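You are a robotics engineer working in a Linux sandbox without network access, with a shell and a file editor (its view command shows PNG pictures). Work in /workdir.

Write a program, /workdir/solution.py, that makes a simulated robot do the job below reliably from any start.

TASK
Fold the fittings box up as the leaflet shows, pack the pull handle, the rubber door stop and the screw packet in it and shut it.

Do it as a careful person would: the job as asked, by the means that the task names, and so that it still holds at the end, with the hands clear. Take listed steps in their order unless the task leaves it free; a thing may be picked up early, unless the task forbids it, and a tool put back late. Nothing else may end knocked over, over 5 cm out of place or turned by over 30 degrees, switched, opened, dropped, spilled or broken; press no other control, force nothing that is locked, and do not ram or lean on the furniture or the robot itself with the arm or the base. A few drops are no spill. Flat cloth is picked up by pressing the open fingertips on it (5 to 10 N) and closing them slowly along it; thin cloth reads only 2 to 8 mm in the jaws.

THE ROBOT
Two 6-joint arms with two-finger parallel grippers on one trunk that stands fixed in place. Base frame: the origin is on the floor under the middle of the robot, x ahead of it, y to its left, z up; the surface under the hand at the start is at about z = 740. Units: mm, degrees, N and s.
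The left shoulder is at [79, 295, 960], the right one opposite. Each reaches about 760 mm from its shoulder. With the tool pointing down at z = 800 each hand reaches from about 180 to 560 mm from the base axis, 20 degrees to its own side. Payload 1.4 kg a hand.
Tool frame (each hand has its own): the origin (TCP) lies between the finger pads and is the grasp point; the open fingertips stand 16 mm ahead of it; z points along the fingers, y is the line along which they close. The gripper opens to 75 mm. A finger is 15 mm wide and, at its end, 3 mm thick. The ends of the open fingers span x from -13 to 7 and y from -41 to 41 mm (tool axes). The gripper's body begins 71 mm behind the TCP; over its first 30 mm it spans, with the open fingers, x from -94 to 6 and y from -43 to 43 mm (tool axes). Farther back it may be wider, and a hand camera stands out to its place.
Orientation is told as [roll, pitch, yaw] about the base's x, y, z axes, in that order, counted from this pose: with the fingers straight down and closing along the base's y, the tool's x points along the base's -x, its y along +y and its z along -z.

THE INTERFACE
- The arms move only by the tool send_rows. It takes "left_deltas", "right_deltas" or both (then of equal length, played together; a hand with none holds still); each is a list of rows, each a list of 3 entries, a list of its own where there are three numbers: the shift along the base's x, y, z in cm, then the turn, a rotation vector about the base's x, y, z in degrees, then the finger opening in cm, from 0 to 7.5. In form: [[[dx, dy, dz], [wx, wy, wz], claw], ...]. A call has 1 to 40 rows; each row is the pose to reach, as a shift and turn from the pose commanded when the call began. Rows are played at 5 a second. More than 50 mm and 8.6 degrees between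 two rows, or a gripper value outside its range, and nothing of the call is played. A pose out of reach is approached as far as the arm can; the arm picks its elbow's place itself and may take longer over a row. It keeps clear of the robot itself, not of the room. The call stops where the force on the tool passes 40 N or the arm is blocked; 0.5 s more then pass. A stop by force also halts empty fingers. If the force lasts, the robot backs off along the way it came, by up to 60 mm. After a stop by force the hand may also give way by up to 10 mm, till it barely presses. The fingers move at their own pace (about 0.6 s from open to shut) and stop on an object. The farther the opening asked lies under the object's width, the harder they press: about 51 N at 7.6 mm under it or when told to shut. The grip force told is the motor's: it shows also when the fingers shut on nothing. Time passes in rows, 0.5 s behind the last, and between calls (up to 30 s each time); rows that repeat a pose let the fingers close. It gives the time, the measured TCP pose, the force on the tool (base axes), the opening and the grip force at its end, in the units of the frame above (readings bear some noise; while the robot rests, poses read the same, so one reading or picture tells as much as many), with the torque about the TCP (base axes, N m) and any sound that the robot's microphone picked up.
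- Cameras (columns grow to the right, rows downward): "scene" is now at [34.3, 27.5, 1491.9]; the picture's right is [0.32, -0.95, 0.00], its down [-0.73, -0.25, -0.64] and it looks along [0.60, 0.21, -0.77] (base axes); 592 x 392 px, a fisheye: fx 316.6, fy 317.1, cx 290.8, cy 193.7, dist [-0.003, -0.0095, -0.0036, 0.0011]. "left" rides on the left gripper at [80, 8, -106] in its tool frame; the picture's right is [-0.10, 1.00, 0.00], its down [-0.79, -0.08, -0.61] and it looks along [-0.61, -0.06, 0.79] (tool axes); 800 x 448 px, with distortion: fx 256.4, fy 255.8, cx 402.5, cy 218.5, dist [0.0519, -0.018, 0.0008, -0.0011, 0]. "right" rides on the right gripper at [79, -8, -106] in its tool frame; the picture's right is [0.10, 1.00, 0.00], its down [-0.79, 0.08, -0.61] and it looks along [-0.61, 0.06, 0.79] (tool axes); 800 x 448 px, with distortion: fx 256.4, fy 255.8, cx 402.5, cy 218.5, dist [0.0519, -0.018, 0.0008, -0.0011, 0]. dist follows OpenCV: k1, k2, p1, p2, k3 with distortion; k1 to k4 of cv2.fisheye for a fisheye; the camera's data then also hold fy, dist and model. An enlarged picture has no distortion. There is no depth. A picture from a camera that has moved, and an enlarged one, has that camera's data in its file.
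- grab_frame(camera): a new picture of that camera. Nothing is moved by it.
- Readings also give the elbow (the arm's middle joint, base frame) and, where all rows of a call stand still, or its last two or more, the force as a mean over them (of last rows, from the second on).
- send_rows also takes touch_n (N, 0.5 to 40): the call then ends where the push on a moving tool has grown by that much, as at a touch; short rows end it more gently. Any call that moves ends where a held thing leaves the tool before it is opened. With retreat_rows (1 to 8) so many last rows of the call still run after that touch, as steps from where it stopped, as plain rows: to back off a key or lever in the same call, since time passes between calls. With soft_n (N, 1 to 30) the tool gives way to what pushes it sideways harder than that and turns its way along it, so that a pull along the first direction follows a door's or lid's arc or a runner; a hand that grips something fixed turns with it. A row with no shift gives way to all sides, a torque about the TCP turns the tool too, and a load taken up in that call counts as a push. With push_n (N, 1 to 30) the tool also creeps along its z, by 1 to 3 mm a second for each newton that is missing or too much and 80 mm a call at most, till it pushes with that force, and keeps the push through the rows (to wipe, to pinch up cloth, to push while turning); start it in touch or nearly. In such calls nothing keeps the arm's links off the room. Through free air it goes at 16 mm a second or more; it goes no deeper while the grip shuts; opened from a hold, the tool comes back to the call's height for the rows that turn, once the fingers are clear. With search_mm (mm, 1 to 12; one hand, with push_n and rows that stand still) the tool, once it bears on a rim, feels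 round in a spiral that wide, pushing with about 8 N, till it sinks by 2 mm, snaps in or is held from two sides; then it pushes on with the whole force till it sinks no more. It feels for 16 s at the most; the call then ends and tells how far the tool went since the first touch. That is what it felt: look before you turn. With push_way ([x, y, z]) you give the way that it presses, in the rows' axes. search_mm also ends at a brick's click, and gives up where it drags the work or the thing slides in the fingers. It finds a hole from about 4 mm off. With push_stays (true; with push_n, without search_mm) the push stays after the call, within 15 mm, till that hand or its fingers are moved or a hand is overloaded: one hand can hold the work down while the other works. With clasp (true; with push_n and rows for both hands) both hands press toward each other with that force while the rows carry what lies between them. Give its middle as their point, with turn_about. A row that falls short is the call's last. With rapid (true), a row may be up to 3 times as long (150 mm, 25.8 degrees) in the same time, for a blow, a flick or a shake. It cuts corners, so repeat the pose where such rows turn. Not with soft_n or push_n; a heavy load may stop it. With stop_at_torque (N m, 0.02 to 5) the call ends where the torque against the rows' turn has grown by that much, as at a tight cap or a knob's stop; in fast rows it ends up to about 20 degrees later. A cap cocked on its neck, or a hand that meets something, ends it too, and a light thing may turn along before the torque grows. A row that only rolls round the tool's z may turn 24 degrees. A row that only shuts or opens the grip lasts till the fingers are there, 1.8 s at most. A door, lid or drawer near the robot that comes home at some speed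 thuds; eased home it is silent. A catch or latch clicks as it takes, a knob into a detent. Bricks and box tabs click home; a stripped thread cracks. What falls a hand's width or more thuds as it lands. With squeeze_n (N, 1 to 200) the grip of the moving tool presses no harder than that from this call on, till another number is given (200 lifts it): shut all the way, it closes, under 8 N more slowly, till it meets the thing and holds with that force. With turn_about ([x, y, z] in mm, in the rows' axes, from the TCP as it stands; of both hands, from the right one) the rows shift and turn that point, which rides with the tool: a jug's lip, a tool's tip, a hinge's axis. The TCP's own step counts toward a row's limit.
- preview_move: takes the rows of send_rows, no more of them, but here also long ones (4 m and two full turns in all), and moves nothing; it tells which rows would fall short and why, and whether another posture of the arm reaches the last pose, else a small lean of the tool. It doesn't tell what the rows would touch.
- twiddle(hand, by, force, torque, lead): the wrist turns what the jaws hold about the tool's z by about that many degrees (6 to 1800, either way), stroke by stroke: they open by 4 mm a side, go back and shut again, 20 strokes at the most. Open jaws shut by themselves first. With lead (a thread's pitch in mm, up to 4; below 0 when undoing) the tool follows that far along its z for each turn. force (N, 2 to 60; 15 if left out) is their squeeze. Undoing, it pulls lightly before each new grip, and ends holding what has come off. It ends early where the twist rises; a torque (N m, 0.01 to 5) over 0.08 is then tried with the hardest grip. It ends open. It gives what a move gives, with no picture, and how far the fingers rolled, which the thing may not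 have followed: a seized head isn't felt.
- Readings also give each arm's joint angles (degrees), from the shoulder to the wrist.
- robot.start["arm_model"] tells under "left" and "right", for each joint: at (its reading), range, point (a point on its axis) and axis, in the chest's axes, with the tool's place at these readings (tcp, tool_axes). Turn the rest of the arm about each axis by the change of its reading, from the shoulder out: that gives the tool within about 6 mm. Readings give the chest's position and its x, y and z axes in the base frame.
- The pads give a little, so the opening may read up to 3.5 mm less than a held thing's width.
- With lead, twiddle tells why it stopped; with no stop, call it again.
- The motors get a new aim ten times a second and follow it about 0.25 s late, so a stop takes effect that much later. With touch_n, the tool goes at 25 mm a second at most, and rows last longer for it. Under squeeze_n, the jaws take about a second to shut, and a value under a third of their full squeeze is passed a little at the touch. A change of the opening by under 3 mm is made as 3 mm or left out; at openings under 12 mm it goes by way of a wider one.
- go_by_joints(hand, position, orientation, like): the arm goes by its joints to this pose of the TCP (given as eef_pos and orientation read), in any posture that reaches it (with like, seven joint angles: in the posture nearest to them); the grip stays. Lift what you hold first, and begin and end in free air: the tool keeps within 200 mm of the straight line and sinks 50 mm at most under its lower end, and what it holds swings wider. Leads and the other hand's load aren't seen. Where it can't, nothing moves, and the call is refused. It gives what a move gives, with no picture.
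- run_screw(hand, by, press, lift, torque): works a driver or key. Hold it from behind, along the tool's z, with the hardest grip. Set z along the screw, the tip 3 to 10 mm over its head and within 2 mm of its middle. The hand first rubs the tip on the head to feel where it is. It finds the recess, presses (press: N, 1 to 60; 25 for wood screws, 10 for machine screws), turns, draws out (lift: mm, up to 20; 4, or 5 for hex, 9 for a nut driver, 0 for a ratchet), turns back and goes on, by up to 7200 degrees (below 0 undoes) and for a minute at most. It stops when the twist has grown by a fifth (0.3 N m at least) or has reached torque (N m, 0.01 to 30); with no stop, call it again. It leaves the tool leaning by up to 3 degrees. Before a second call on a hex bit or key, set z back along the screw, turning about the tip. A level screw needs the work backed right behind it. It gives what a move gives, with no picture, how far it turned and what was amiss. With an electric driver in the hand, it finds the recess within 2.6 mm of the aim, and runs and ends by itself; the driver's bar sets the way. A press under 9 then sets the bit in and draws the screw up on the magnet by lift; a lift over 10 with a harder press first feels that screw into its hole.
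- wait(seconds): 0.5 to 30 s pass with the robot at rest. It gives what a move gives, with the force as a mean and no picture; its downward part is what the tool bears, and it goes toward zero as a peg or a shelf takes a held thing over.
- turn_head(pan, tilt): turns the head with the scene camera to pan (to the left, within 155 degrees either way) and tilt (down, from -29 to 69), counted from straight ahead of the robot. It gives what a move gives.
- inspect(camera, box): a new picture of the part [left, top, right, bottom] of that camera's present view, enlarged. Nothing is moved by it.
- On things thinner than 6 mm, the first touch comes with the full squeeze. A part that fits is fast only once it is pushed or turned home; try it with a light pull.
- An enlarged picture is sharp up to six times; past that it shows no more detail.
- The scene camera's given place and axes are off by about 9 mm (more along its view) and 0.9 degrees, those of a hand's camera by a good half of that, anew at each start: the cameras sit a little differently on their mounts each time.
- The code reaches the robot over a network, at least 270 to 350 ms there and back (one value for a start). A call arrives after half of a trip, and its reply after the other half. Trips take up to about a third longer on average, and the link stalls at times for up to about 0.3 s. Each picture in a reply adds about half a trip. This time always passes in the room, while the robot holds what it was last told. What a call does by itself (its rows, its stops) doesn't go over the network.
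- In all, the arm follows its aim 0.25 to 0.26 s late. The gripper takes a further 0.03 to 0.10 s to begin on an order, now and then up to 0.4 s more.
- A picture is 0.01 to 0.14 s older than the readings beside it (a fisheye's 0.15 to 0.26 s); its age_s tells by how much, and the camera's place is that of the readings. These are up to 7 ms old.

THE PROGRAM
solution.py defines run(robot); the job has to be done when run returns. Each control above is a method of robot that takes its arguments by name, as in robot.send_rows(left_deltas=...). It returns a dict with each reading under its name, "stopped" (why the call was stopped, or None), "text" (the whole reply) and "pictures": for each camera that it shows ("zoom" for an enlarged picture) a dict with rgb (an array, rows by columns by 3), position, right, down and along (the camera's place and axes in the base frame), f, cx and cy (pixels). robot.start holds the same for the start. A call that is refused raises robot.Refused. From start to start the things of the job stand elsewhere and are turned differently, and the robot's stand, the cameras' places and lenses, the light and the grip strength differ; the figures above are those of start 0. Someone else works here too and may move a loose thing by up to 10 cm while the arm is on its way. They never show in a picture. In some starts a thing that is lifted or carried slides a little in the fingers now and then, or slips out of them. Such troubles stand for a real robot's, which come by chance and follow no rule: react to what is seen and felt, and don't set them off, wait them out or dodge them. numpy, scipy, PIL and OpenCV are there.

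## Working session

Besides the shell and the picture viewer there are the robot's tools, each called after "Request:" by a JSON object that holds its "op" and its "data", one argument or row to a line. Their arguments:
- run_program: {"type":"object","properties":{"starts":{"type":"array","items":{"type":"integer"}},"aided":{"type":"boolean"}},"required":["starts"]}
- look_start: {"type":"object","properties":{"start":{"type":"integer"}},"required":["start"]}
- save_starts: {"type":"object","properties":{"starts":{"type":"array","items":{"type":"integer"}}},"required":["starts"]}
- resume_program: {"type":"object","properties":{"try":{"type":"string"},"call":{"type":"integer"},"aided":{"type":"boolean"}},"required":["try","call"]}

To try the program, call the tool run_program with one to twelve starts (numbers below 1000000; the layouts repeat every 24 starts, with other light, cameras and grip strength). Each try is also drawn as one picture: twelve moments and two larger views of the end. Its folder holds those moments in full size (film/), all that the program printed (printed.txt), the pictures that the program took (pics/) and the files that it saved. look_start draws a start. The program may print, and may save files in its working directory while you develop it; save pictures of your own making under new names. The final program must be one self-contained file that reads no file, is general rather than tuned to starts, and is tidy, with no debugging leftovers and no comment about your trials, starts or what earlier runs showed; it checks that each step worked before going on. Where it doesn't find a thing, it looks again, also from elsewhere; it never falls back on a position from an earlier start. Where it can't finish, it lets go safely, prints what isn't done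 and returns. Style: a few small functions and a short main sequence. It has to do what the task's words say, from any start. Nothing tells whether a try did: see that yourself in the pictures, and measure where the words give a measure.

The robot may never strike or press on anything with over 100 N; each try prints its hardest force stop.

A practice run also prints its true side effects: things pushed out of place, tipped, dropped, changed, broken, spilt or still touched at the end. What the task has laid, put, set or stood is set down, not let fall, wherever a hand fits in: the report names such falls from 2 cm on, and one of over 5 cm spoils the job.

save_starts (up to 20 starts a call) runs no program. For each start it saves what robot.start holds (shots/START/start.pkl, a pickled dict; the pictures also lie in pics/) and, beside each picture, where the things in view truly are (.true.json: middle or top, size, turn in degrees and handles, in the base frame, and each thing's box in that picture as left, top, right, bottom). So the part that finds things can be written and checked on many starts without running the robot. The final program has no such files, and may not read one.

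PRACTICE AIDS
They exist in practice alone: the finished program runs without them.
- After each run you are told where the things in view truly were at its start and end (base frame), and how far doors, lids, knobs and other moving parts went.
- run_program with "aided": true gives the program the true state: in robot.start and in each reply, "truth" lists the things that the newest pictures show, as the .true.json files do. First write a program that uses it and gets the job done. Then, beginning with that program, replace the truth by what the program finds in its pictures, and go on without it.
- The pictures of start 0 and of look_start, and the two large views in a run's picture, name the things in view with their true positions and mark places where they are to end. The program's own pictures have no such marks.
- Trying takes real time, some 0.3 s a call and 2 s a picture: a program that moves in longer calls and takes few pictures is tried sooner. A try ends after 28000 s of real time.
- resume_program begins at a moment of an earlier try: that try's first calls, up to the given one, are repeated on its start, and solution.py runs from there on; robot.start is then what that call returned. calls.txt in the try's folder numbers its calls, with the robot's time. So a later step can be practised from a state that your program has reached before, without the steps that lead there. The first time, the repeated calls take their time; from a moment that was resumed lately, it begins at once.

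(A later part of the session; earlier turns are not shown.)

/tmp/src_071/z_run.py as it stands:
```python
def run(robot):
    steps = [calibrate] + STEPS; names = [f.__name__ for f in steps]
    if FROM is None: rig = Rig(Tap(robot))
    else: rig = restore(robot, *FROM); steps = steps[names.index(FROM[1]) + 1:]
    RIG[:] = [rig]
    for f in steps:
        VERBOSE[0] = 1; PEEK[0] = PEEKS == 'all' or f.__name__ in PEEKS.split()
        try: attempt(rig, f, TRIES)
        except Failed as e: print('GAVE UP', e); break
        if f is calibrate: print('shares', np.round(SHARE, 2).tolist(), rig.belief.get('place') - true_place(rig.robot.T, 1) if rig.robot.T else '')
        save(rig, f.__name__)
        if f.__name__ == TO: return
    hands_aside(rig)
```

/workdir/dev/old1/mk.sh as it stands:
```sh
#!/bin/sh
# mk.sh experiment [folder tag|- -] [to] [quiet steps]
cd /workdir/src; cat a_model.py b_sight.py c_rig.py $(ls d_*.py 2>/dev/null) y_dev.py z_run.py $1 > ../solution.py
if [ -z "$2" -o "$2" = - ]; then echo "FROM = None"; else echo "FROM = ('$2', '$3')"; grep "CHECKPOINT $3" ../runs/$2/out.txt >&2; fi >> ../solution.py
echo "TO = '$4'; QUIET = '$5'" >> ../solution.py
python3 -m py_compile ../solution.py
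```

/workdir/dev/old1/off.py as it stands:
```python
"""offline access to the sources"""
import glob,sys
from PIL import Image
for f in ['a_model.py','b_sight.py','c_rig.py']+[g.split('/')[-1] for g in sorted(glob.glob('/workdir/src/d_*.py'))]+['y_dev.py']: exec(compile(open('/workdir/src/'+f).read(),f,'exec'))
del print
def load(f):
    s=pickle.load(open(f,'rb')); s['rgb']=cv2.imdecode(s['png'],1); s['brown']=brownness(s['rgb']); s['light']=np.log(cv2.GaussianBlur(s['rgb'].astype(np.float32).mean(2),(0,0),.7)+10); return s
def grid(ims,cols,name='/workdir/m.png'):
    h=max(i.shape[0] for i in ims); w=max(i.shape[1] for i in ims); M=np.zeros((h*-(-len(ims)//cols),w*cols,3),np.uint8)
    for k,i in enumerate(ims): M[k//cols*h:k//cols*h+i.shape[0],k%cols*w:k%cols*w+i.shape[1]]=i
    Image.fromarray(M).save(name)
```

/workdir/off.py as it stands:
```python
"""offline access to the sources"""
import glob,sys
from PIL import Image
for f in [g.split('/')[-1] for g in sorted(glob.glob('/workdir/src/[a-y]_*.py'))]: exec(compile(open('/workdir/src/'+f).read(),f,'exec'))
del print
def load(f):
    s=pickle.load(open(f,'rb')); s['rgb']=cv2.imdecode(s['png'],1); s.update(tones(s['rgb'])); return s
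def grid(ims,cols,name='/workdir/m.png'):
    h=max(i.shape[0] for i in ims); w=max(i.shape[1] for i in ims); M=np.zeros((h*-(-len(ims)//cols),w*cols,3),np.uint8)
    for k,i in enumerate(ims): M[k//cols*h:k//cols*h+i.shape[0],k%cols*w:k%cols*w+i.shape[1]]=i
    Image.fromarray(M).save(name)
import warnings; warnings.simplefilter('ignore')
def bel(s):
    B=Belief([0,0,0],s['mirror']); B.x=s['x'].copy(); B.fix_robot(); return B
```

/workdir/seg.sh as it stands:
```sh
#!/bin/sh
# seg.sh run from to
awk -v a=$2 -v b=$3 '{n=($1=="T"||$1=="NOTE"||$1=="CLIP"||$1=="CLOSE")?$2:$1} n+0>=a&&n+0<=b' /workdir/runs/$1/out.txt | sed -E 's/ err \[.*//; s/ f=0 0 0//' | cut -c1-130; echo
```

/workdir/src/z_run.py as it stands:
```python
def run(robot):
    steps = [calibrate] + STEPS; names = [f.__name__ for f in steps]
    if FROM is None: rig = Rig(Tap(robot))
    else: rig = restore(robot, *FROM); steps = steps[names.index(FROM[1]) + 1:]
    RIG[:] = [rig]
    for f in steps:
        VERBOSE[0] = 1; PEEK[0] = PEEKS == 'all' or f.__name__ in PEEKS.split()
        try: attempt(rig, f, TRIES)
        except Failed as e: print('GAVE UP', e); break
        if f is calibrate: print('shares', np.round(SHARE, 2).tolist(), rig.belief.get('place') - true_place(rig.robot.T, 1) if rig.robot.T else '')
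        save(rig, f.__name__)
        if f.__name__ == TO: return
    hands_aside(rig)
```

```bash
cd /workdir; ls; cat mk.sh; ./seg.sh 075_start2 175 202
```

```text
__pycache__
cal.py
coll.py
dev
dry.py
dstep.py
e.py
ed.py
findtest.py
fitv.py
forces.py
fr.py
last.sh
lay.py
m.png
m0.png
m1.png
mk.sh
mont.py
mq.py
mv.py
off.py
pics
plan.py
poses.py
q.py
runs
seg.sh
shots
solution.py
src
start0
sum.sh
summ.py
t1.py
t2.py
t3.py
t4.py
t5.py
t6.py
t7.py
t8.py
t9.py
tips.py
v.py
#!/bin/sh
# [PEEK="steps"|all] [ADOPT=1] [TRIES=n] [EXP=file] mk.sh [folder tag|- -] [to]
cd /workdir/src; cat [a-z]_*.py $EXP > ../solution.py
if [ -z "$1" -o "$1" = - ]; then echo "FROM = None"; else echo "FROM = ('$1', '$2')"; grep "CHECKPOINT $2" ../runs/$1_*/out.txt >&2; fi >> ../solution.py
echo "TO = '$3'; PEEKS = '$PEEK'; ADOPT = ${ADOPT:-0}; TRIES = ${TRIES:-3}" >> ../solution.py
python3 -m py_compile ../solution.py
175 r at=0 335 115 o=180 0 0 d=-1 0 2 F=0 0 3 g=0
176 l at=-15 136 13 o=180 0 25 d=0 0 -1 F=0 -1 -2 g=0
177 l at=-15 136 3 o=180 0 25 d=-4 -3 -1 f=0 0 -22 F=-2 2 -30 g=0
   T 178  | saw  fit 0.94
179 r at=90 228 13 o=90 -2 -20 d=-6 0 4 F=0 -1 -3 g=56
180 r at=90 228 3 o=90 -2 -20 d=-3 5 -7 f=-4 0 -23 F=-1 1 -25 g=28
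181 r at=94 228 3 o=86 23 -21 d=-11 5 -13 f=-2 0 -18 F=-7 1 -8 g=0
182 r at=90 228 48 o=90 0 -20 d=0 0 -1 F=7 -2 0 g=56
183 r at=90 228 13 o=90 -1 -20 d=-3 2 2 F=1 0 -2 g=56
184 r at=90 228 3 o=90 -1 -20 d=-14 3 -7 f=-4 0 -23 F=-2 0 -26 g=55
185 r at=94 228 3 o=86 23 -21 d=-4 4 -3 f=-2 0 -18 F=-7 1 -5 g=36
186 r at=94 228 3 o=81 45 -22 d=-9 11 -10 f=0 0 -14 F=-1 -1 -15 g=28
187 r at=90 228 48 o=90 0 -20 d=1 1 0 F=6 -2 0 g=56
188 r at=145 228 5 o=90 -2 -20 d=-7 -1 -3 F=0 -1 -2 g=70
189 r at=70 228 12 o=90 0 -20 d=-42 16 -11 f=-2 0 -7 F=0 -1 -15 g=69
190 r at=112 228 87 o=90 0 -20 d=0 -1 2 F=0 0 2 g=70
191 r at=0 335 115 o=90 0 0 d=-1 -1 1 F=-3 1 0 g=70
   T 192 fw=13 y=94 | saw fw=60(13) fit 0.92
193 r at=139 228 15 o=90 -2 -20 d=-2 1 -2 F=-1 1 -1 g=70
194 r at=70 228 12 o=90 0 -20 d=-45 16 -11 f=-2 0 -7 F=0 -1 -17 g=69
195 r at=106 228 88 o=90 0 -20 d=0 -1 2 F=2 0 3 g=70
196 r at=0 335 115 o=90 0 0 d=-2 2 1 F=-5 1 1 g=70
   T 197 fw=10 | saw fw=60(10) fit 0.91
198 r at=139 228 15 o=90 -2 -20 d=0 3 -2 F=0 1 -1 g=70
199 r at=70 228 12 o=90 0 -20 d=-48 15 -11 f=-2 0 -7 F=-1 0 -15 g=69
200 r at=106 228 88 o=90 0 -20 d=0 1 0 F=0 0 2 g=70
201 r at=0 335 115 o=90 0 0 d=-1 0 0 F=-5 1 0 g=70
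   T 202  | saw fw=60(9) fit 0.91
```

```bash
cd /workdir/src; cat a_model.py c_rig.py
```

```text
import re
from collections import namedtuple
from itertools import product

import cv2
import numpy as np
from scipy.ndimage import map_coordinates
from scipy.spatial import KDTree
from scipy.spatial.distance import cdist
from scipy.spatial.transform import Rotation

TABLE = 740.0
X, Y, Z = np.eye(3)


class Failed(Exception):
    """A step could not be done."""


def turn(vector):
    """Rotation matrix of a rotation vector in degrees."""
    return cv2.Rodrigues(np.radians(np.asarray(vector, float)))[0]


def turn_of(matrix):
    return Rotation.from_matrix(matrix).as_rotvec(degrees=True)


def unit(vectors):
    return vectors / (np.linalg.norm(vectors, axis=-1, keepdims=True) + 1e-9)


# ---------------------------------------------------------------- the arms

SIDE = {"left": 1, "right": -1}
DOWN = np.diag([-1.0, 1.0, -1.0])
TIP = np.array([3.0, 0.0, 16.0])
LINKS = np.array([[21, 0, 0], [0, 0, 264], [-60, 0, 245], [0.9, 0, 73.6], [0, 0, 0], [44, 0, 166.6]])
AXES = np.array([Z, Y, Y, Y, X, Z])
MASS = np.array([0, 1.47, 0.98, 0.47, 0.2, 0.8])
STIFFNESS = np.array([80, 80, 80, 10, 10, 10.0])
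FRICTION = np.array([0.45, 0.48, 0.45, 1.17, 1.1, 1.0])


def shoulder(hand):
    return np.array([60, 300 * SIDE[hand], 960.0])


def chain(hand, q):
    """The joints' places (the TCP last), their axes, and the tool's axes."""
    frame, points, axes = np.eye(3), [shoulder(hand)], []
    for angle, axis, link in zip(q, AXES, LINKS):
        frame = frame @ turn(axis * angle)
        axes.append(frame @ axis)
        points.append(points[-1] + frame @ link)
    return np.array(points), np.array(axes), frame


def tool_pose(hand, q):
    points, _, frame = chain(hand, q)
    return points[-1], frame


def joint_angles(hand, tcp, frame):
    wrist = tcp - frame @ LINKS[5] - shoulder(hand)
    swing = np.degrees(np.arctan2(wrist[1], wrist[0]))
    back = turn(-swing * Z)
    pitch, yaw, roll = Rotation.from_matrix(back @ frame).as_euler("YXZ", degrees=True)
    pitch %= 360
    x, _, z = back @ wrist - LINKS[0] - turn(pitch * Y) @ LINKS[3]
    upper, fore, span = LINKS[1, 2], np.linalg.norm(LINKS[2]), np.hypot(x, z)
    bend = np.arccos(np.clip((span**2 - upper**2 - fore**2) / (2 * upper * fore), -1, 1))
    lift = np.degrees(np.arctan2(x, z) - np.arctan2(fore * np.sin(bend), upper + fore * np.cos(bend)))
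    elbow = np.degrees(bend + np.arctan2(-LINKS[2, 0], LINKS[2, 2]))
    return np.array([swing, lift, elbow, pitch - lift - elbow, yaw, roll])


def levers(hand, q, point):
    """Metres that a point on the tool goes per radian of each joint."""
    points, axes, _ = chain(hand, q)
    return np.cross(axes, point - points[:-1]) / 1000


def weight_torques(hand, q):
    points, axes, _ = chain(hand, q)
    middles = (points[:-1] + points[1:]) / 2
    moments = [MASS[i:] @ (middles[i:] - points[i]) for i in range(6)]
    return (np.cross(moments, -0.00981 * Z) * axes).sum(1)


def read_joints(reply, hand):
    frame = Rotation.from_euler("xyz", reply[hand + "_orientation"], degrees=True).as_matrix() @ DOWN
    return joint_angles(hand, np.array(reply[hand + "_eef_pos"]), frame)


# ---------------------------------------------------------------- the blank
# Box axes: u across the blank, away from the robot; v along it, toward the lid; z up from the table.

CARD = 3.0


def whole(*half):
    return list(half) + [(-u, v) for u, v in half[::-1]]


# name: (parent, a point on its crease, the way from the crease into the panel, outline)
PANELS = {
    "base": (None, None, None, whole((101.5, -76.5), (101.5, 76.5))),
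    "front": ("base", (0, -76.5), -Y, whole((103, -125.7), (103, -76.5))),
    "top": ("front", (0, -125.7), -Y, whole((99, -132.6), (99, -125.7))),
    "inner": ("top", (0, -132.6), -Y,
              whole((38, -178), (39, -181), (71, -181), (72, -178), (96.5, -178), (99, -132.6))),
    "back": ("base", (0, 76.5), Y, whole((103, 76.5), (103, 125.6))),
    "lid": ("back", (0, 125.6), Y, whole((97.5, 125.6), (97.5, 268.5))),
    "flap": ("lid", (0, 268.5), Y, whole((92, 268.5), (81, 310))),
}
for _name, _s in (("far", 1), ("near", -1)):
    for _part, _parent, (_u, _v), _way, _outline in (
        (" side", "base", (101.5, 0), _s * X, [(101.5, -73.3), (150.5, -73.3), (150.5, 73.3), (101.5, 73.3)]),
        (" front ear", _name + " side", (126, -73.3), -Y,
         [(104, -73.3), (104, -131), (138, -131), (147.5, -113), (147.5, -73.3)]),
        (" back ear", _name + " side", (126, 73.3), Y,
         [(104, 73.3), (149, 73.3), (149, 111), (139, 131), (104, 131)]),
        (" wing", "lid", (96.9, 212), _s * X,
         [(96.9, 133), (105, 134), (117, 143), (129, 159), (138, 178), (138, 247.5), (96.9, 262.5)]),
    ):
        PANELS[_name + _part] = (_parent, (_s * _u, _v), _way, [(_s * u, v) for u, v in _outline[::_s]])
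CREASES = list(PANELS)[1:]


def fold(angles):
    """For each panel, the turn and shift that take it from the flat blank to the folded box."""
    placed = {"base": (np.eye(3), np.zeros(3))}
    for name in CREASES:
        parent, crease, way, _ = PANELS[name]
        frame, shift = placed[parent]
        pivot = np.array([*crease, CARD / 2])
        bent = frame @ turn(np.cross(way, Z) * angles.get(name, 0))
        placed[name] = (bent, shift + (frame - bent) @ pivot)
    return placed


def on_panels(placed, flat, numbers):
    frames, shifts = (np.array(a)[numbers] for a in zip(*placed.values()))
    return np.einsum("nij,nj->ni", frames, flat) + shifts


def hangs_on(name, names):
    return name is not None and (name in names or hangs_on(PANELS[name][0], names))


def rim_points(spacing=6):
    """Points along the panels' outlines: the panel's number, the point, the way out, and if it is off the crease."""
    rim = []
    for number, (_, _, way, outline) in enumerate(PANELS.values()):
        corners = np.c_[outline, np.full(len(outline), CARD / 2)]
        for a, b in zip(corners, np.roll(corners, -1, 0)):
            count, out = int(np.linalg.norm(b - a) / spacing), unit(np.cross(b - a, Z))
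            rim += [(number, a + (b - a) * (k + 0.5) / count, out, way is None or out @ way > -0.99) for k in range(count)]
    return [np.array(column) for column in zip(*rim)]


RIM_PANEL, RIM_POINT, RIM_OUT, RIM_FREE = rim_points()


def rim_of(names):
    return np.array([hangs_on(name, names) for name in PANELS])[RIM_PANEL]


def within(outline, points):
    a = np.array(outline, float)[:, None] - points[:, :2]
    b = np.roll(a, -1, 0)
    crossed = (a[..., 1] > 0) != (b[..., 1] > 0)
    ahead = (a[..., 0] * b[..., 1] > a[..., 1] * b[..., 0]) == (b[..., 1] > 0)
    return (crossed & ahead).sum(0) % 2 == 1


def panel_seen(placed, eye, points, before=-np.inf):
    """The number of the panel that the eye sees toward each point, at least so far before it, or -1."""
    nearest, seen = 1 - before / np.linalg.norm(points - eye, axis=1), np.full(len(points), -1)
    for number, (name, (frame, shift)) in enumerate(placed.items()):
        start, rays = (eye - shift) @ frame, (points - eye) @ frame
        depth = (CARD / 2 - start[2]) / (rays[:, 2] + 1e-9)
        hit = (depth > 0) & (depth < nearest) & within(PANELS[name][3], start + rays * depth[:, None])
        nearest[hit], seen[hit] = depth[hit], number
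    return seen


# ---------------------------------------------------------------- the things

def block(length, width, *heights):
    return np.array(list(product((-length / 2, length / 2), (-width / 2, width / 2), heights)))


def rings(*sizes):
    return np.array([turn(angle * Z) @ (radius, 0, height) for radius, height in sizes for angle in range(0, 360, 30)])


HANDLE, STOP, PACKET = "pull handle", "rubber door stop", "screw packet"
PLACES_IN_BOX = {HANDLE: (0, 40), STOP: (-48, -15), PACKET: (18, -15)}
ANY_WAY = dict.fromkeys(range(0, 180, 15), 38)
# odds: what a match counts; grips: the width in the jaws for each heading of the hand; parts: solids that show
# more (1) or less (-1) of the thing's colour than what is round them; score and place: how well and where it was seen
Thing = namedtuple("Thing", "name odds size grips parts score place", defaults=(0, None))
WAYS_TO_LIE = [
    Thing(HANDLE, 1, (112, 16, 21), {0: 16}, [(block(112, 16, 21), 1)]),
    *(Thing(HANDLE, 1.15, (112, 21, 16), {0: 12},
            [(block(112, 6, 13, 16), 1)] + [(block(16, 21, 16) + (end, side, 0), 1) for end in (48, -48)]) for side in (8, -8)),
    Thing(STOP, 1, (38, 38, 20), ANY_WAY, [(rings((19, 0), (19, 13), (13, 20)), 1), (rings((5.5, 21)), -1)]),
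    Thing(STOP, 0.92, (38, 38, 20), ANY_WAY, [(rings((13, 0), (19, 7), (19, 20)), 1)]),
    Thing(STOP, 0.9, (38, 20, 38), {90: 38}, [(rings((19, -8), (19, 8))[:, (0, 2, 1)] + 19 * Z, 1)]),
    Thing(PACKET, 1, (60, 40, 20), {0: 40, 90: 60}, [(block(60, 40, 0, 20), 1)]),
    Thing(PACKET, 0.9, (60, 20, 40), {0: 20}, [(block(60, 20, 0, 40), 1)]),
    Thing(PACKET, 0.9, (40, 20, 60), {90: 40}, [(block(40, 20, 0, 60), 1)]),
]


def on_end(thing):
    return thing.size[2] >= thing.size[0]


def laid_at(place, points):
    """Points of a thing in the base frame, when it lies on the table at this x, y and heading."""
    return points @ turn(place[2] * Z).T + (*place[:2], TABLE)


def girth(thing, margin=0):
    """Points round a thing, so far outside it."""
    length, width, _ = thing.size
    return laid_at(thing.place, np.concatenate([rings((width / 2 + margin, 10)) + end * (length - width) * X
                                                for end in (-0.5, 0, 0.5)]))


# ---------------------------------------------------------------- moving

AT, HEAD, LEAN, GAP, PAD, FORCE = slice(0, 3), 3, slice(4, 6), 6, 7, slice(8, 11)


def key(at=None, head=None, lean=None, gap=None, pad=None, force=(0, 0, 0)):
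    """A waypoint in box axes; what is left out stays as it is.

    at: the place of the fingertips' middle, or of the point that lies pad mm from it along the tool's y;
    head: the heading of the hand's camera side; lean: degrees that the fingers point toward u and v;
    force: what the fingertip is to press with."""
    values = np.full(11, np.nan)
    for index, value in ((AT, at), (HEAD, head), (LEAN, lean), (GAP, gap), (PAD, pad), (FORCE, force)):
        if value is not None:
            values[index] = value
    return values


def attitude(head, lean):
    return turn([lean[1], -lean[0], 0]) @ turn((head - 180) * Z) @ DOWN


def head_and_lean(frame):
    lean = unit(frame[:2, 2]) * np.degrees(np.arccos(np.clip(-frame[2, 2], -1, 1)))
    side = turn([-lean[1], lean[0], 0]) @ frame[:, 0]
    return np.degrees(np.arctan2(side[1], side[0])) % 360, lean


def pace(ways, speed):
    """Rows along waypoints (waypoint, hand, value) that start, round corners and end gently."""
    legs = (np.diff(ways, axis=0) * [1, 1, 1, 3.5, 5, 5, 0.3, 1, 2, 2, 2])
    marks = np.r_[0, np.cumsum(np.linalg.norm(legs, axis=2).max(1) + 0.01)]
    bends = np.linalg.norm(np.diff(unit(legs.reshape(len(legs), -1)), axis=0), axis=1)
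    allowed = np.r_[4, 6 / (bends + 0.01), 1]
    gone = [0]
    while gone[-1] < marks[-1] or len(gone) % 10 != 1:
        limit = np.sqrt(allowed**2 + np.where(marks > gone[-1], 14, 28) * abs(marks - gone[-1])).min()
        gone.append(gone[-1] + min(speed, limit) / 10)
    rows = np.apply_along_axis(lambda values: np.interp(gone[10::10], marks, values), 0, ways)
    rows[..., GAP] = ways[np.minimum(np.searchsorted(marks, gone[10::10]), len(ways) - 1), :, GAP]
    return rows


def allowed(hand, q):
    """The nearest angles that keep within the joints' ranges and ahead of the trunk."""
    tcp, frame = tool_pose(hand, q)
    short = max(228 - tcp[0], 172 - tcp[0] - 85 * frame[0, 0])
    if short > 0 and tcp[2] < TABLE + 90:
        lever = levers(hand, q, tcp + frame @ TIP) @ X
        q = q + np.degrees(lever / STIFFNESS * short / 1000 / (lever**2 @ (1 / STIFFNESS)))
    return np.clip(q, [-150, -90, 17, -86, -86, -116], [150, 110, 170, 86, 86, 116])


class Rig:
    """The robot, moved in box axes with its friction, softness and reading errors made up for."""

    def __init__(self, robot):
        self.robot, self.reply, self.belief = robot, robot.start, Belief((0, 0, 0), 1)
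        self.overview, self.adrift, self.laid = None, set(), set()
        self.command = {hand: read_joints(self.reply, hand) for hand in SIDE}
        self.aim = dict(self.command)
        self.ways = {hand: np.zeros(6) for hand in SIDE}
        self.last = {hand: key(gap=self.reply[hand + "_finger_gap"], pad=0) for hand in SIDE}

    def as_key(self, hand, q, gap, pad):
        origin, axes = self.belief.frame()
        tcp, frame = tool_pose(hand, q + self.belief.joint_error(hand, q, self.ways[hand]))
        frame = axes.T @ frame * [1, self.belief.mirror, 1]
        at = (tcp - origin) @ axes + frame @ (TIP + pad * Y)
        return key(at, *head_and_lean(frame), gap, pad, self.last[hand][FORCE])

    def base_key(self, point, frame, gap=None):
        """A waypoint that is given in the base frame."""
        frame = self.belief.frame()[1].T @ frame * [1, self.belief.mirror, 1]
        return key(self.belief.to_box(point), *head_and_lean(frame), gap, 0)

    def hands(self):
        """The hand on the side of the front wall, and the one on the side of the lid."""
        return ("right", "left")[::self.belief.mirror]

    def angle(self, name):
        return self.belief.angles()[name]

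    def pinning(self):
        return [hand for hand in SIDE if self.last[hand][FORCE].any()]

    def gap(self, hand):
        return self.reply[hand + "_finger_gap"]

    def where(self, hand, pad=None):
        """Where the fingertip has got to."""
        pad = self.last[hand][PAD] if pad is None else pad
        return self.as_key(hand, read_joints(self.reply, hand), self.gap(hand), pad)[AT]

    def motor_aim(self, hand, row):
        """The motor angles of a row, and how much more they need to press with its force."""
        origin, axes = self.belief.frame()
        frame, point = axes @ attitude(row[HEAD], row[LEAN]), origin + axes @ row[AT]
        q = joint_angles(hand, point - frame @ (TIP + row[PAD] * Y), frame * [1, self.belief.mirror, 1])
        lever = levers(hand, q, point)
        press = lever @ axes @ row[FORCE] / STIFFNESS
        press /= max(1, np.linalg.norm(press @ lever) / 0.128)
        return q - self.belief.joint_error(hand, q, self.ways[hand]), np.degrees(press)

    def move(self, ways, speed=40, hold=0, **options):
        """Takes each hand of ways through its waypoints, all in step."""
        count, tracks = max(map(len, ways.values())), []
        for hand, keys in ways.items():
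            pad = self.last[hand][PAD] if np.isnan(keys[0][PAD]) else keys[0][PAD]
            track = [self.as_key(hand, self.aim[hand], self.last[hand][GAP], pad)]
            for waypoint in keys + keys[-1:] * (count - len(keys)):
                track.append(np.where(np.isnan(waypoint), track[-1], waypoint))
            tracks.append(track)
            self.aim[hand] = read_joints(self.reply, hand)
        rows = []
        for row in pace(np.swapaxes(tracks, 0, 1), speed):
            rows.append({})
            for hand, values in zip(ways, row):
                q, press = self.motor_aim(hand, values)
                self.ways[hand] = np.clip(self.ways[hand] + (q - self.aim[hand]) / 0.1, -1, 1)
                self.aim[hand], self.last[hand] = q, values
                load = weight_torques(hand, q)
                drag = (FRICTION + 0.14 * abs(load)) * self.ways[hand] - 0.033 * load
                rows[-1][hand] = np.r_[allowed(hand, q + press + drag), values[GAP]]
        self.play(rows + rows[-1:] * hold, options)
        for hand in self.adrift & set(ways) - set(self.pinning()):
            if self.last[hand][AT][2] > 44:
                self.settle(hand)

    def delta(self, hand, start, row):
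        (p0, frame0), (p1, frame1) = tool_pose(hand, start), tool_pose(hand, row)
        return [list((p1 - p0) / 10), list(turn_of(frame1 @ frame0.T)), float(np.clip(row[6] / 10, 0, 7.5))]

    def play(self, rows, options):
        fine = [{hand: np.r_[self.command[hand], row[6]] for hand, row in rows[0].items()}]
        for row in rows:
            before = fine[-1]
            steps = [self.delta(hand, before[hand], row[hand]) for hand in row]
            count = 1 + int(max(max(np.linalg.norm(s[0]) / 4.7, np.linalg.norm(s[1]) / 8.2) for s in steps))
            fine += [{hand: before[hand] + (row[hand] - before[hand]) * (k + 1) / count for hand in row}
                     for k in range(count)]
        batch = fine[1:41]
        deltas = {hand + "_deltas": [self.delta(hand, self.command[hand], row[hand]) for row in batch] for hand in batch[0]}
        self.reply = self.robot.send_rows(**deltas, **options)
        cut = re.search(r"(stopped in|out of reach.*?) row (\d+)(.*)", self.reply["text"])
        played = int(cut[2]) if cut else len(batch)
        self.command.update({hand: row[:6] for hand, row in fine[played].items()})
        rest = self.after_cut(cut[3], fine[played], fine[played + 1:]) if cut else fine[played + 1:]
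        if rest:
            self.play(rest, {})

    def after_cut(self, why, moved, rest):
        """Takes in that a call ended early; gives the rows to go on with, in which a pinning hand presses again."""
        self.adrift.update(SIDE)
        if not re.search(r"held thing left|short by [0-2]\.\d mm", why):
            rest = []
            for hand in moved:
                self.aim[hand], self.last[hand][FORCE] = read_joints(self.reply, hand), 0
                self.command[hand] = self.aim[hand]
        if "now the measured" in why:
            pins = {hand: np.r_[self.command[hand], self.last[hand][GAP]] for hand in self.pinning()}
            self.command = {hand: read_joints(self.reply, hand) for hand in SIDE}
            rest = [{**pins, **row} for row in rest or [{}] if pins or row]
        return rest

    def settle(self, hand):
        """After a call that was cut short, makes the robot's commanded pose the one that is reckoned with here."""
        tcp, frame = tool_pose(hand, self.command[hand])
        angles = Rotation.from_matrix(frame @ DOWN).as_euler("xyz", degrees=True)
        try:
            self.reply = self.robot.go_by_joints(hand=hand, position=tcp.tolist(), orientation=angles.tolist())
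            self.adrift.discard(hand)
        except self.robot.Refused:
            pass

    def grasp(self, hand, squeeze):
        """Shuts the fingers, and waits till they press."""
        self.move({hand: [key(gap=0)]}, hold=7, squeeze_n=squeeze)
        for _ in range(6):
            if self.reply[hand + "_gripper_force"] < squeeze / 2:
                self.reply = self.robot.wait(seconds=0.5)

    def insist(self, hand, way, most):
        """Pushes harder along way, up to most newtons, till the fingertip gets to its last waypoint."""
        for _ in range(4):
            goal, force = self.last[hand][AT], self.last[hand][FORCE]
            short = (goal - self.where(hand)) @ way
            if short < 3 or force @ way >= most:
                break
            self.move({hand: [key(goal, force=force + way * np.clip(short / 3, 1, 3))]}, 16)

    def shoot(self, name, middle=None, half=None):
        """A picture and what is known of the arms with it; the scene's may be enlarged round a spot on the table."""
        if middle is None:
            shot = self.robot.grab_frame(camera=name)["pictures"][name]
        else:
            corners = [[middle[0] + a, middle[1] + b, TABLE] for a in (-half, 0, half) for b in (-half, 0, half)]
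            pixels = np.clip(project(self.overview, corners), 0, self.overview["rgb"].shape[1::-1])
            box = [int(value) for value in (*pixels.min(0), *pixels.max(0))]
            shot = self.robot.inspect(camera=name, box=box)["pictures"]["zoom"]
        return dict(shot, name=name, axes=np.array([shot[k] for k in ("right", "down", "along")]),
                    joints={hand: (read_joints(self.reply, hand), self.ways[hand]) for hand in SIDE},
                    gaps={hand: self.gap(hand) for hand in SIDE}, **tones(shot["rgb"]))
```

```bash
cd /workdir/src; cat f_fold.py
```

```text
# ---------------------------------------------------------------- folding

def on_panel(name, flat, angles):
    """Where a point of the flat blank lies at these folds, and its panel's axes."""
    frame, shift = fold(angles)[name]
    return frame @ flat + shift, frame


def hold(rig, hand, at, lean, press=22):
    """Pins the card to the table with shut fingers."""
    at = np.array([*at, CARD])
    rig.move({hand: [key(at + 80 * Z, 180, (0, lean), 0, 0), key(at + 10 * Z)]})
    rig.move({hand: [key(at), key(force=-press * Z)]}, 12)
    look(rig)


def outer_pad(head, way, gap):
    return np.sign(attitude(head, (0, 0))[:, 1] @ way) * gap / 2


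def rolled(head, lean, way, angle):
    """The heading and lean of a hand that has turned with a panel by this angle."""
    return head_and_lean(turn(np.cross(way, Z) * angle) @ attitude(head, lean))


def start_fold(rig, hand, edge, way, depth, head, lean, roll=47):
    """Catches a flat panel's edge with one finger, pins the card behind its crease with the other and rolls it up."""
    at, gap, press = np.array([*edge, CARD]) - (depth + 7) * way, depth + 15, -23 * Z - 4 * way
    pad = -outer_pad(head, way, gap)
    rolling = [key(at + 4 * way, *rolled(head, lean, way, angle), depth - 12 if angle > 25 else 0, pad * depth / gap,
                   press + (Z + 0.4 * way) * angle / 5) for angle in (0, 12, 24, 33, roll)]
    for tilt in (-2, -1, -3, -2, 0):
        rig.move({hand: [key(at + 70 * Z, *rolled(head, lean, way, tilt), gap, pad), key(at + 10 * Z)]})
        rig.move({hand: [key(at), key(force=press), key(gap=0, force=press)]}, 10, hold=3, squeeze_n=19)
        rig.move({hand: rolling[:3]}, 28, hold=2)
        caught = rig.gap(hand) > depth - 16
        if caught:
            rig.move({hand: rolling[3:]}, 28, hold=1)
        rig.move({hand: [key(at + 4 * way + 3 * Z), key(gap=gap, pad=pad), key(at + 45 * Z, head, lean)]})
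        if caught:
            return
    raise Failed("a panel's edge could not be lifted")


def bend(rig, hand, name, edge, poses, force, head, lean, wedge=2):
    """Takes a panel's raised edge with the inside of the outer finger and carries it through these folds."""
    way, path = PANELS[name][2], []
    for share, angles in zip(np.linspace(0, 1, len(poses)), poses):
        at, frame = on_panel(name, [*edge, 0], angles)
        tilt = -wedge * max(0, 1 - 2.5 * share)
        pose, finger = rolled(head, lean, way, tilt), turn(np.cross(way, Z) * tilt) @ Z
        at = at - 2 * frame @ way - 10 * (finger if frame[:, 2] @ finger > 0 else frame @ way)
        path.append(key([*at[:2], max(at[2], 2)], *pose, force=frame[:, 2] * force * (0.25 + 0.75 * share)))
    at = path[0][AT] + (11 + wedge / 5) * way
    rig.move({hand: [key(at + 35 * Z, path[0][HEAD], path[0][LEAN], 70, outer_pad(head, way, 70)), key(at)]})
    rig.move({hand: path}, 14, hold=1)
    rig.insist(hand, unit(path[-1][FORCE]), 2 * force)
    peek(rig, hand)
    back = [key(waypoint[AT] + 2 * Z) for waypoint in path[-2:len(path) * 2 // 5 - 1:-1]]
    rig.move({hand: back + [key(back[-1][AT] + 10 * way), key(back[-1][AT] + 10 * way + 55 * Z)]}, 14)


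def sweep(name, first, last, count=10):
    return [{name: angle} for angle in np.linspace(first, last, count)]


def any_fold(name):
    return sweep(name, -60, 140, 101) if name.endswith(" ear") else sweep(name, 0, 140, 71)


def between(names, *stages):
    steps = [np.linspace(a, b, 4)[:3] for a, b in zip(stages, stages[1:])] + [stages[-1:]]
    return [dict(zip(names, angles)) for angles in np.concatenate(steps)]


def fold_panel(rig, hand, name, edge, head, lean, peak, force, least):
    """Folds a flat panel so far over that it stays at the least angle or more when it has sprung back."""
    _, crease, way, _ = PANELS[name]
    for _ in range(3):
        if rig.angle(name) >= least:
            return
        if rig.angle(name) < 32:
            start_fold(rig, hand, edge, way, np.subtract(edge, crease) @ way[:2], head, lean)
        bend(rig, hand, name, edge, sweep(name, max(22, rig.angle(name) - 20), peak), force, head, lean)
        make_way(rig, hand)
        look(rig, any_fold(name))
    if rig.angle(name) < least:
        raise Failed(f"the {name} does not stay up")


def fold_sides(rig):
    front, back = rig.hands()
    hold(rig, back, (-15, 55), -38)
    for name, u, lean in (("far side", 150.5, 20), ("near side", -150.5, 5)):
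        fold_panel(rig, front, name, (u, -50), 270, (0, lean), peak=148, force=7, least=68)


def swing_ear(rig, hand, name, lever):
    """Swings a standing ear in with the outer finger, tip first and rising, so that it does not dig in."""
    parent, crease, way, _ = PANELS[name]
    (u, v), path = np.sign(crease), []
    for angle in np.linspace(min(rig.angle(name) - 28, -38), 112, 8):
        at, frame = on_panel(name, np.array([u * (112 + max(0, angle) / 25), crease[1], -5]) + lever * way,
                             {parent: 74 if angle > 0 else 90, name: angle})
        path.append(key(at, 180 - 90 * v, (np.interp(angle, (-40, 0), (0, 14)) * frame[0, 2], -36 * v), force=0.7 * frame[:, 2]))
    at, head = path[0][AT], path[0][HEAD]
    rig.move({hand: [key(at + 75 * Z, head, path[0][LEAN], 72, outer_pad(head, u * X, 72)), key(at)]})
    rig.move({hand: path}, 16, hold=1)
    peek(rig, hand)
    rig.move({hand: [key(path[4][AT]), key(path[3][AT] + 12 * way + 10 * Z), key(path[3][AT] + 12 * way + 65 * Z)]}, 25)


def pinch_ear(rig, hand, name, width):
    """Straddles a side wall, which doubles its ear back, and squeezes the two together."""
    u, v = np.sign(PANELS[name][1])
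    away, over = np.array([u * 110, v * 128, 24]), np.array([u * 99, v * 52, 24])
    rig.move({hand: [key(away + 55 * Z, 180 - 90 * v, (0, -25 * v), 60, 0), key(away)]})
    rig.move({hand: [key(over)]}, 16)
    rig.move({hand: [key(over - u * (width / 2 - 4) * X, gap=width)]}, hold=3, squeeze_n=200)
    peek(rig, hand)
    rig.move({hand: [key(over, gap=50), key(over + 28 * v * Y), key(over + 28 * v * Y + 55 * Z)]}, 25)


def fold_ears(rig, hand, end, width, least):
    for name in (f"near {end} ear", f"far {end} ear"):
        look(rig, any_fold(name))
        for lever, share in ((43, 1), (37, 0.8), (46, 0.6)):
            if rig.angle(name) >= least:
                break
            if rig.angle(name) < 55:
                swing_ear(rig, hand, name, lever)
            pinch_ear(rig, hand, name, width * share)
            make_way(rig, hand)
            rig.belief.set_folds({name: 90})
            look(rig, any_fold(PANELS[name][0]), any_fold(name))
        if rig.angle(name) < least:
            raise Failed(f"the {name} does not stay in")


def fold_back_ears(rig):
    front, back = rig.hands()
    hold(rig, front, (-15, -28), 30, 14)
    fold_ears(rig, back, "back", width=12, least=85)


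def fold_front_ears(rig):
    """These ears are left to spring out a little, so that they lie against the front wall when it comes up."""
    front, back = rig.hands()
    hold(rig, back, (-15, 55), -38, 14)
    fold_ears(rig, front, "front", width=31, least=64)


FRONT = ("front", "top", "inner")
LOCKED = {"front": 90, "top": 80, "inner": 100, "near side": 90, "far side": 90, "near front ear": 90, "far front ear": 90}
UNLOCKED = [dict(zip(FRONT, (wall, 0.7 * curl, 0.3 * curl))) for wall in range(0, 80, 4) for curl in range(0, 140, 10)]


def along_top(wall, top, depth=58, gap=None):
    """Fingers that reach so far down over the inner wall and the wall's top, at these folds."""
    at, _ = on_panel("top", [-18, depth - 181, CARD / 2], {"front": wall, "top": top})
    return key(at, 180, (0, 90 - wall - top), gap, 0)


def crease_top(rig, hand):
    """Takes the inner wall and the narrow wall top together and bends them over, so that they will clear the ears."""
    wall, top = rig.angle("front"), rig.angle("top") + rig.angle("inner")
    rig.move({hand: [along_top(wall, top, -25, 44)]})
    rig.move({hand: [along_top(wall, top)]}, 20)
    rig.grasp(hand, 20)
    peek(rig, hand)
    rig.move({hand: [along_top(*folds) for folds in np.linspace((wall, top), (42, 96), 5)]}, 30, hold=1)
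    peek(rig, hand)
    rig.move({hand: [along_top(47, 48)]}, 30)
    rig.move({hand: [key(gap=36), along_top(47, 48, -20)]}, 25)


def on_inner(*stages):
    """The inner finger on the inner wall, through stages of three folds and a push along v and z."""
    return [key(on_panel("inner", [-10, -166, 0], stage)[0], 180, (0, 0), 66, 33, (0, stage["v"], stage["z"]))
            for stage in between(FRONT + ("v", "z"), *stages)]


def roll_over(rig, hand):
    """Presses the inner wall down over the ears; easing off in between lets them slide back to the front wall."""
    wall, *curl = (rig.angle(name) for name in FRONT)
    level, eased, down = (68, 82, 50, -2, -8), (84, 58, 29, 0.5, -2.5), (84, 80, 58, -2, -9)
    path = on_inner((wall - 15, *curl, 0, 0), (min(76, 150 - sum(curl)), *curl, 1, -1), level)
    rig.move({hand: [key(path[0][AT] + 40 * Z, 180, (0, 0), 66, 33), path[0]]})
    rig.move({hand: path}, 14)
    peek(rig, hand)
    for _ in range(4):
        rig.move({hand: on_inner(level, eased)}, 8, hold=2)
        peek(rig, hand)
        rig.move({hand: on_inner(eased, down)}, 14)
        peek(rig, hand)
        if rig.where(hand)[2] < 38:
            rig.move({hand: on_inner(down, (88, 84, 74, -5, -4))}, 14)
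            peek(rig, hand)
            return True
    return False


def lock_tabs(rig, hand):
    """Squeezes the inner wall against the front wall; rolling the fingers lifts it over the floor or drives it down."""
    rig.move({hand: [key(gap=0, pad=18, force=(0, -4, -2))]}, 8, hold=2, squeeze_n=200)
    peek(rig, hand)
    for squeeze, roll in ((24, 14), (30, 18), (36, 22), (30, 22)):
        lifting = [key((-10, -72, 19), lean=(0, roll), pad=0)] if rig.gap(hand) > 14 else []
        rig.move({hand: lifting + [key((-10, -73, 17), lean=(0, 0), pad=0)]}, 12, hold=3, squeeze_n=200)
        heard = rig.reply["text"]
        peek(rig, hand)
        if 5 < rig.gap(hand) < 14:
            rig.move({hand: [key(lean=(0, -roll), force=(0, -8, -8))]}, 12, hold=3, squeeze_n=squeeze)
            peek(rig, hand)
        if "click" in heard + rig.reply["text"]:
            break
    rig.move({hand: [key(), key(gap=36), key(lean=(0, 0))]}, 12)


def fold_front(rig):
    front, back = rig.hands()
    hold(rig, back, (-20, 55), -42)
    if rig.angle("front") < 25:
        start_fold(rig, front, (-25, -178), -Y, 50, 180, (0, 0), 38)
        poses = between(FRONT, (0, 5, 5), (45, 10, 15), (84, 14, 18))
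        bend(rig, front, "inner", (-20, -178), poses, 1.5, 180, (0, 0), 35)
        make_way(rig, front)
        look(rig, UNLOCKED)
    if rig.angle("front") < 25:
        raise Failed("the front wall does not stay up")
    if sum(rig.angle(name) for name in FRONT) < 78:
        crease_top(rig, front)
        make_way(rig, front)
        look(rig, UNLOCKED)
    if roll_over(rig, front):
        lock_tabs(rig, front)
    make_way(rig, front)
    look(rig, [LOCKED] + [{**{name: rig.angle(name) for name in LOCKED}, **folds} for folds in UNLOCKED])
    if rig.angle("front") < 90:
        raise Failed("the front wall's tabs are not in their slots")


def fold_wings(rig):
    front, back = rig.hands()
    hold(rig, front, (-15, 136), 25)
    for name, u in (("far wing", 138), ("near wing", -138)):
        fold_panel(rig, back, name, (u, 228), 90, (0, -20), peak=162, force=7, least=86)


def fold_flap(rig):
    """The flap is only half folded: its spring against the front wall is what keeps the lid shut."""
    front, back = rig.hands()
    hold(rig, front, (-15, -12), 32)
    fold_panel(rig, back, "flap", (-15, 310), 180, (0, 0), peak=92, force=3, least=44)


def lift_lid(rig, hand):
    """Takes the standing flap and draws the lid and the back wall up by it, so that a finger fits under them."""
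    flap = rig.angle("flap")
    path = [key(on_panel("flap", [-30, 292, 1.5], {"back": a, "lid": -max(0, a - 40) / 2, "flap": flap})[0],
                *rolled(180, (10, 0), Y, min(a, 20 + a / 2) + flap - 90)) for a in np.linspace(lid_slope(rig), 64, 9)]
    rig.move({hand: [key(path[0][AT] + 50 * turn(flap * X) @ Y, path[0][HEAD], path[0][LEAN], 40, 0), path[0]]})
    rig.grasp(hand, 20)
    rig.move({hand: path}, 30, hold=1)
    peek(rig, hand)
    rig.move({hand: path[:2:-1]}, 30)
    rig.move({hand: [key(gap=40)]}, hold=1)
    rig.move({hand: [key(path[3][AT] + (0, 5, 40)), key(path[3][AT] + (0, 90, 30))]})


def lid_slope(rig):
    _, v, z = on_panel("lid", [0, 268.5, 0], rig.belief.angles())[0]
    return np.degrees(np.arctan2(z, v - 76.5))


def on_lid(back, lid, reach, push):
    """A fingertip on the lid's outside at these folds, so far from its crease."""
    at, frame = on_panel("lid", [-10, 125.6 + reach, -3], {"back": back, "lid": lid})
    return key(at, 180, (0, -52), 0, 0, push * frame[:, 2])


def raise_back(rig):
    """Reaches under the lid and pushes on it near its crease, which brings the back wall up."""
    front, back = rig.hands()
    hold(rig, front, (-15, 20), 42, 16)
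    if lid_slope(rig) < 10:
        lift_lid(rig, back)
        look(rig, OPEN)
    if lid_slope(rig) < 10:
        raise Failed("the lid does not stay off the table")
    rig.move({back: [key((-10, 345, 110), 180, (0, -30), 0, 0), key((-10, 310, 16), lean=(0, -52))]})
    rig.move({back: [key((-10, 238, 14)), key((-10, 212, 62)), on_lid(42, 14, 100, 0), on_lid(52, 22, 90, 0),
                     on_lid(55, 22, 35, 0)]}, 22)
    peek(rig, back)
    rig.move({back: [on_lid(70, 20, 30, 2), on_lid(92, 20, 30, 3)]}, 18, hold=1)
    peek(rig, back)
    rig.move({back: [key((-10, 120, 60)), key((-10, 200, 40)), key((-10, 320, 40))]}, 25)
    make_way(rig, back)
    look(rig, OPEN)
    if lid_slope(rig) < 28:
        raise Failed("the back wall does not stay up")
```

```bash
cd /workdir; sed -n '/^17[89]\|^18[0-9]\|^19[0-2]/p' runs/075_start2/calls.txt | cut -c1-260; ls runs/075_start2/pics | grep png | tail -20; ls runs/075_start2; cat v.py | head -50
```

```text
178 475.3 s inspect
179 481.4 s send_rows
180 484.8 s send_rows
181 487.8 s send_rows
182 491.4 s send_rows
183 494.1 s send_rows
184 497.4 s send_rows
185 500.7 s send_rows
186 503.2 s send_rows
187 507.3 s send_rows
188 509.2 s send_rows
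189 512.1 s send_rows
190 515.4 s send_rows
191 518.3 s send_rows
192 518.7 s inspect
203_left.png
205_left.png
207_left.png
209_left.png
213_zoom.png
217_zoom.png
233_zoom.png
238_zoom.png
244_zoom.png
247_zoom.png
253_zoom.png
256_zoom.png
261_zoom.png
267_zoom.png
272_zoom.png
275_zoom.png
279_zoom.png
284_zoom.png
290_zoom.png
295_zoom.png
calls.txt
checks.pkl
ck_calibrate.pkl
ck_clear_table.pkl
ck_fold_back_ears.pkl
ck_fold_front.pkl
ck_fold_front_ears.pkl
ck_fold_sides.pkl
ck_place_box.pkl
film
film.png
looks.pkl
moves.pkl
out.txt
pics
printed.txt
shots
solution.py
"""v.py cols scale run:shot[:o] ... ; o = overlay rim"""
from off import *
def show(spec, scale):
    r,n,*o=spec.split(':'); s=load(f'runs/{r}/shots/{int(n):03d}.pkl'); im=s['rgb'].copy()
    if o and 'o' in o[0]:
        B=bel(s)
        if 't' in o[0]: B.set_folds(true_angles(s['T'],B.mirror))
        for p in B.pixels(s,B.rim(RIM_POINT)): cv2.circle(im,tuple(np.int32(p*16)),14,(0,255,0),-1,cv2.LINE_AA,4)
    if len(o)>1:
        l,t,rr,b=map(int,o[1].split(',')); im=im[t:b,l:rr]
    k=scale/im.shape[1]
    return cv2.resize(im,None,fx=k,fy=k,interpolation=cv2.INTER_AREA if k<1 else cv2.INTER_CUBIC)
if __name__=='__main__': grid([show(a,int(sys.argv[2])) for a in sys.argv[3:]],int(sys.argv[1]))
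```

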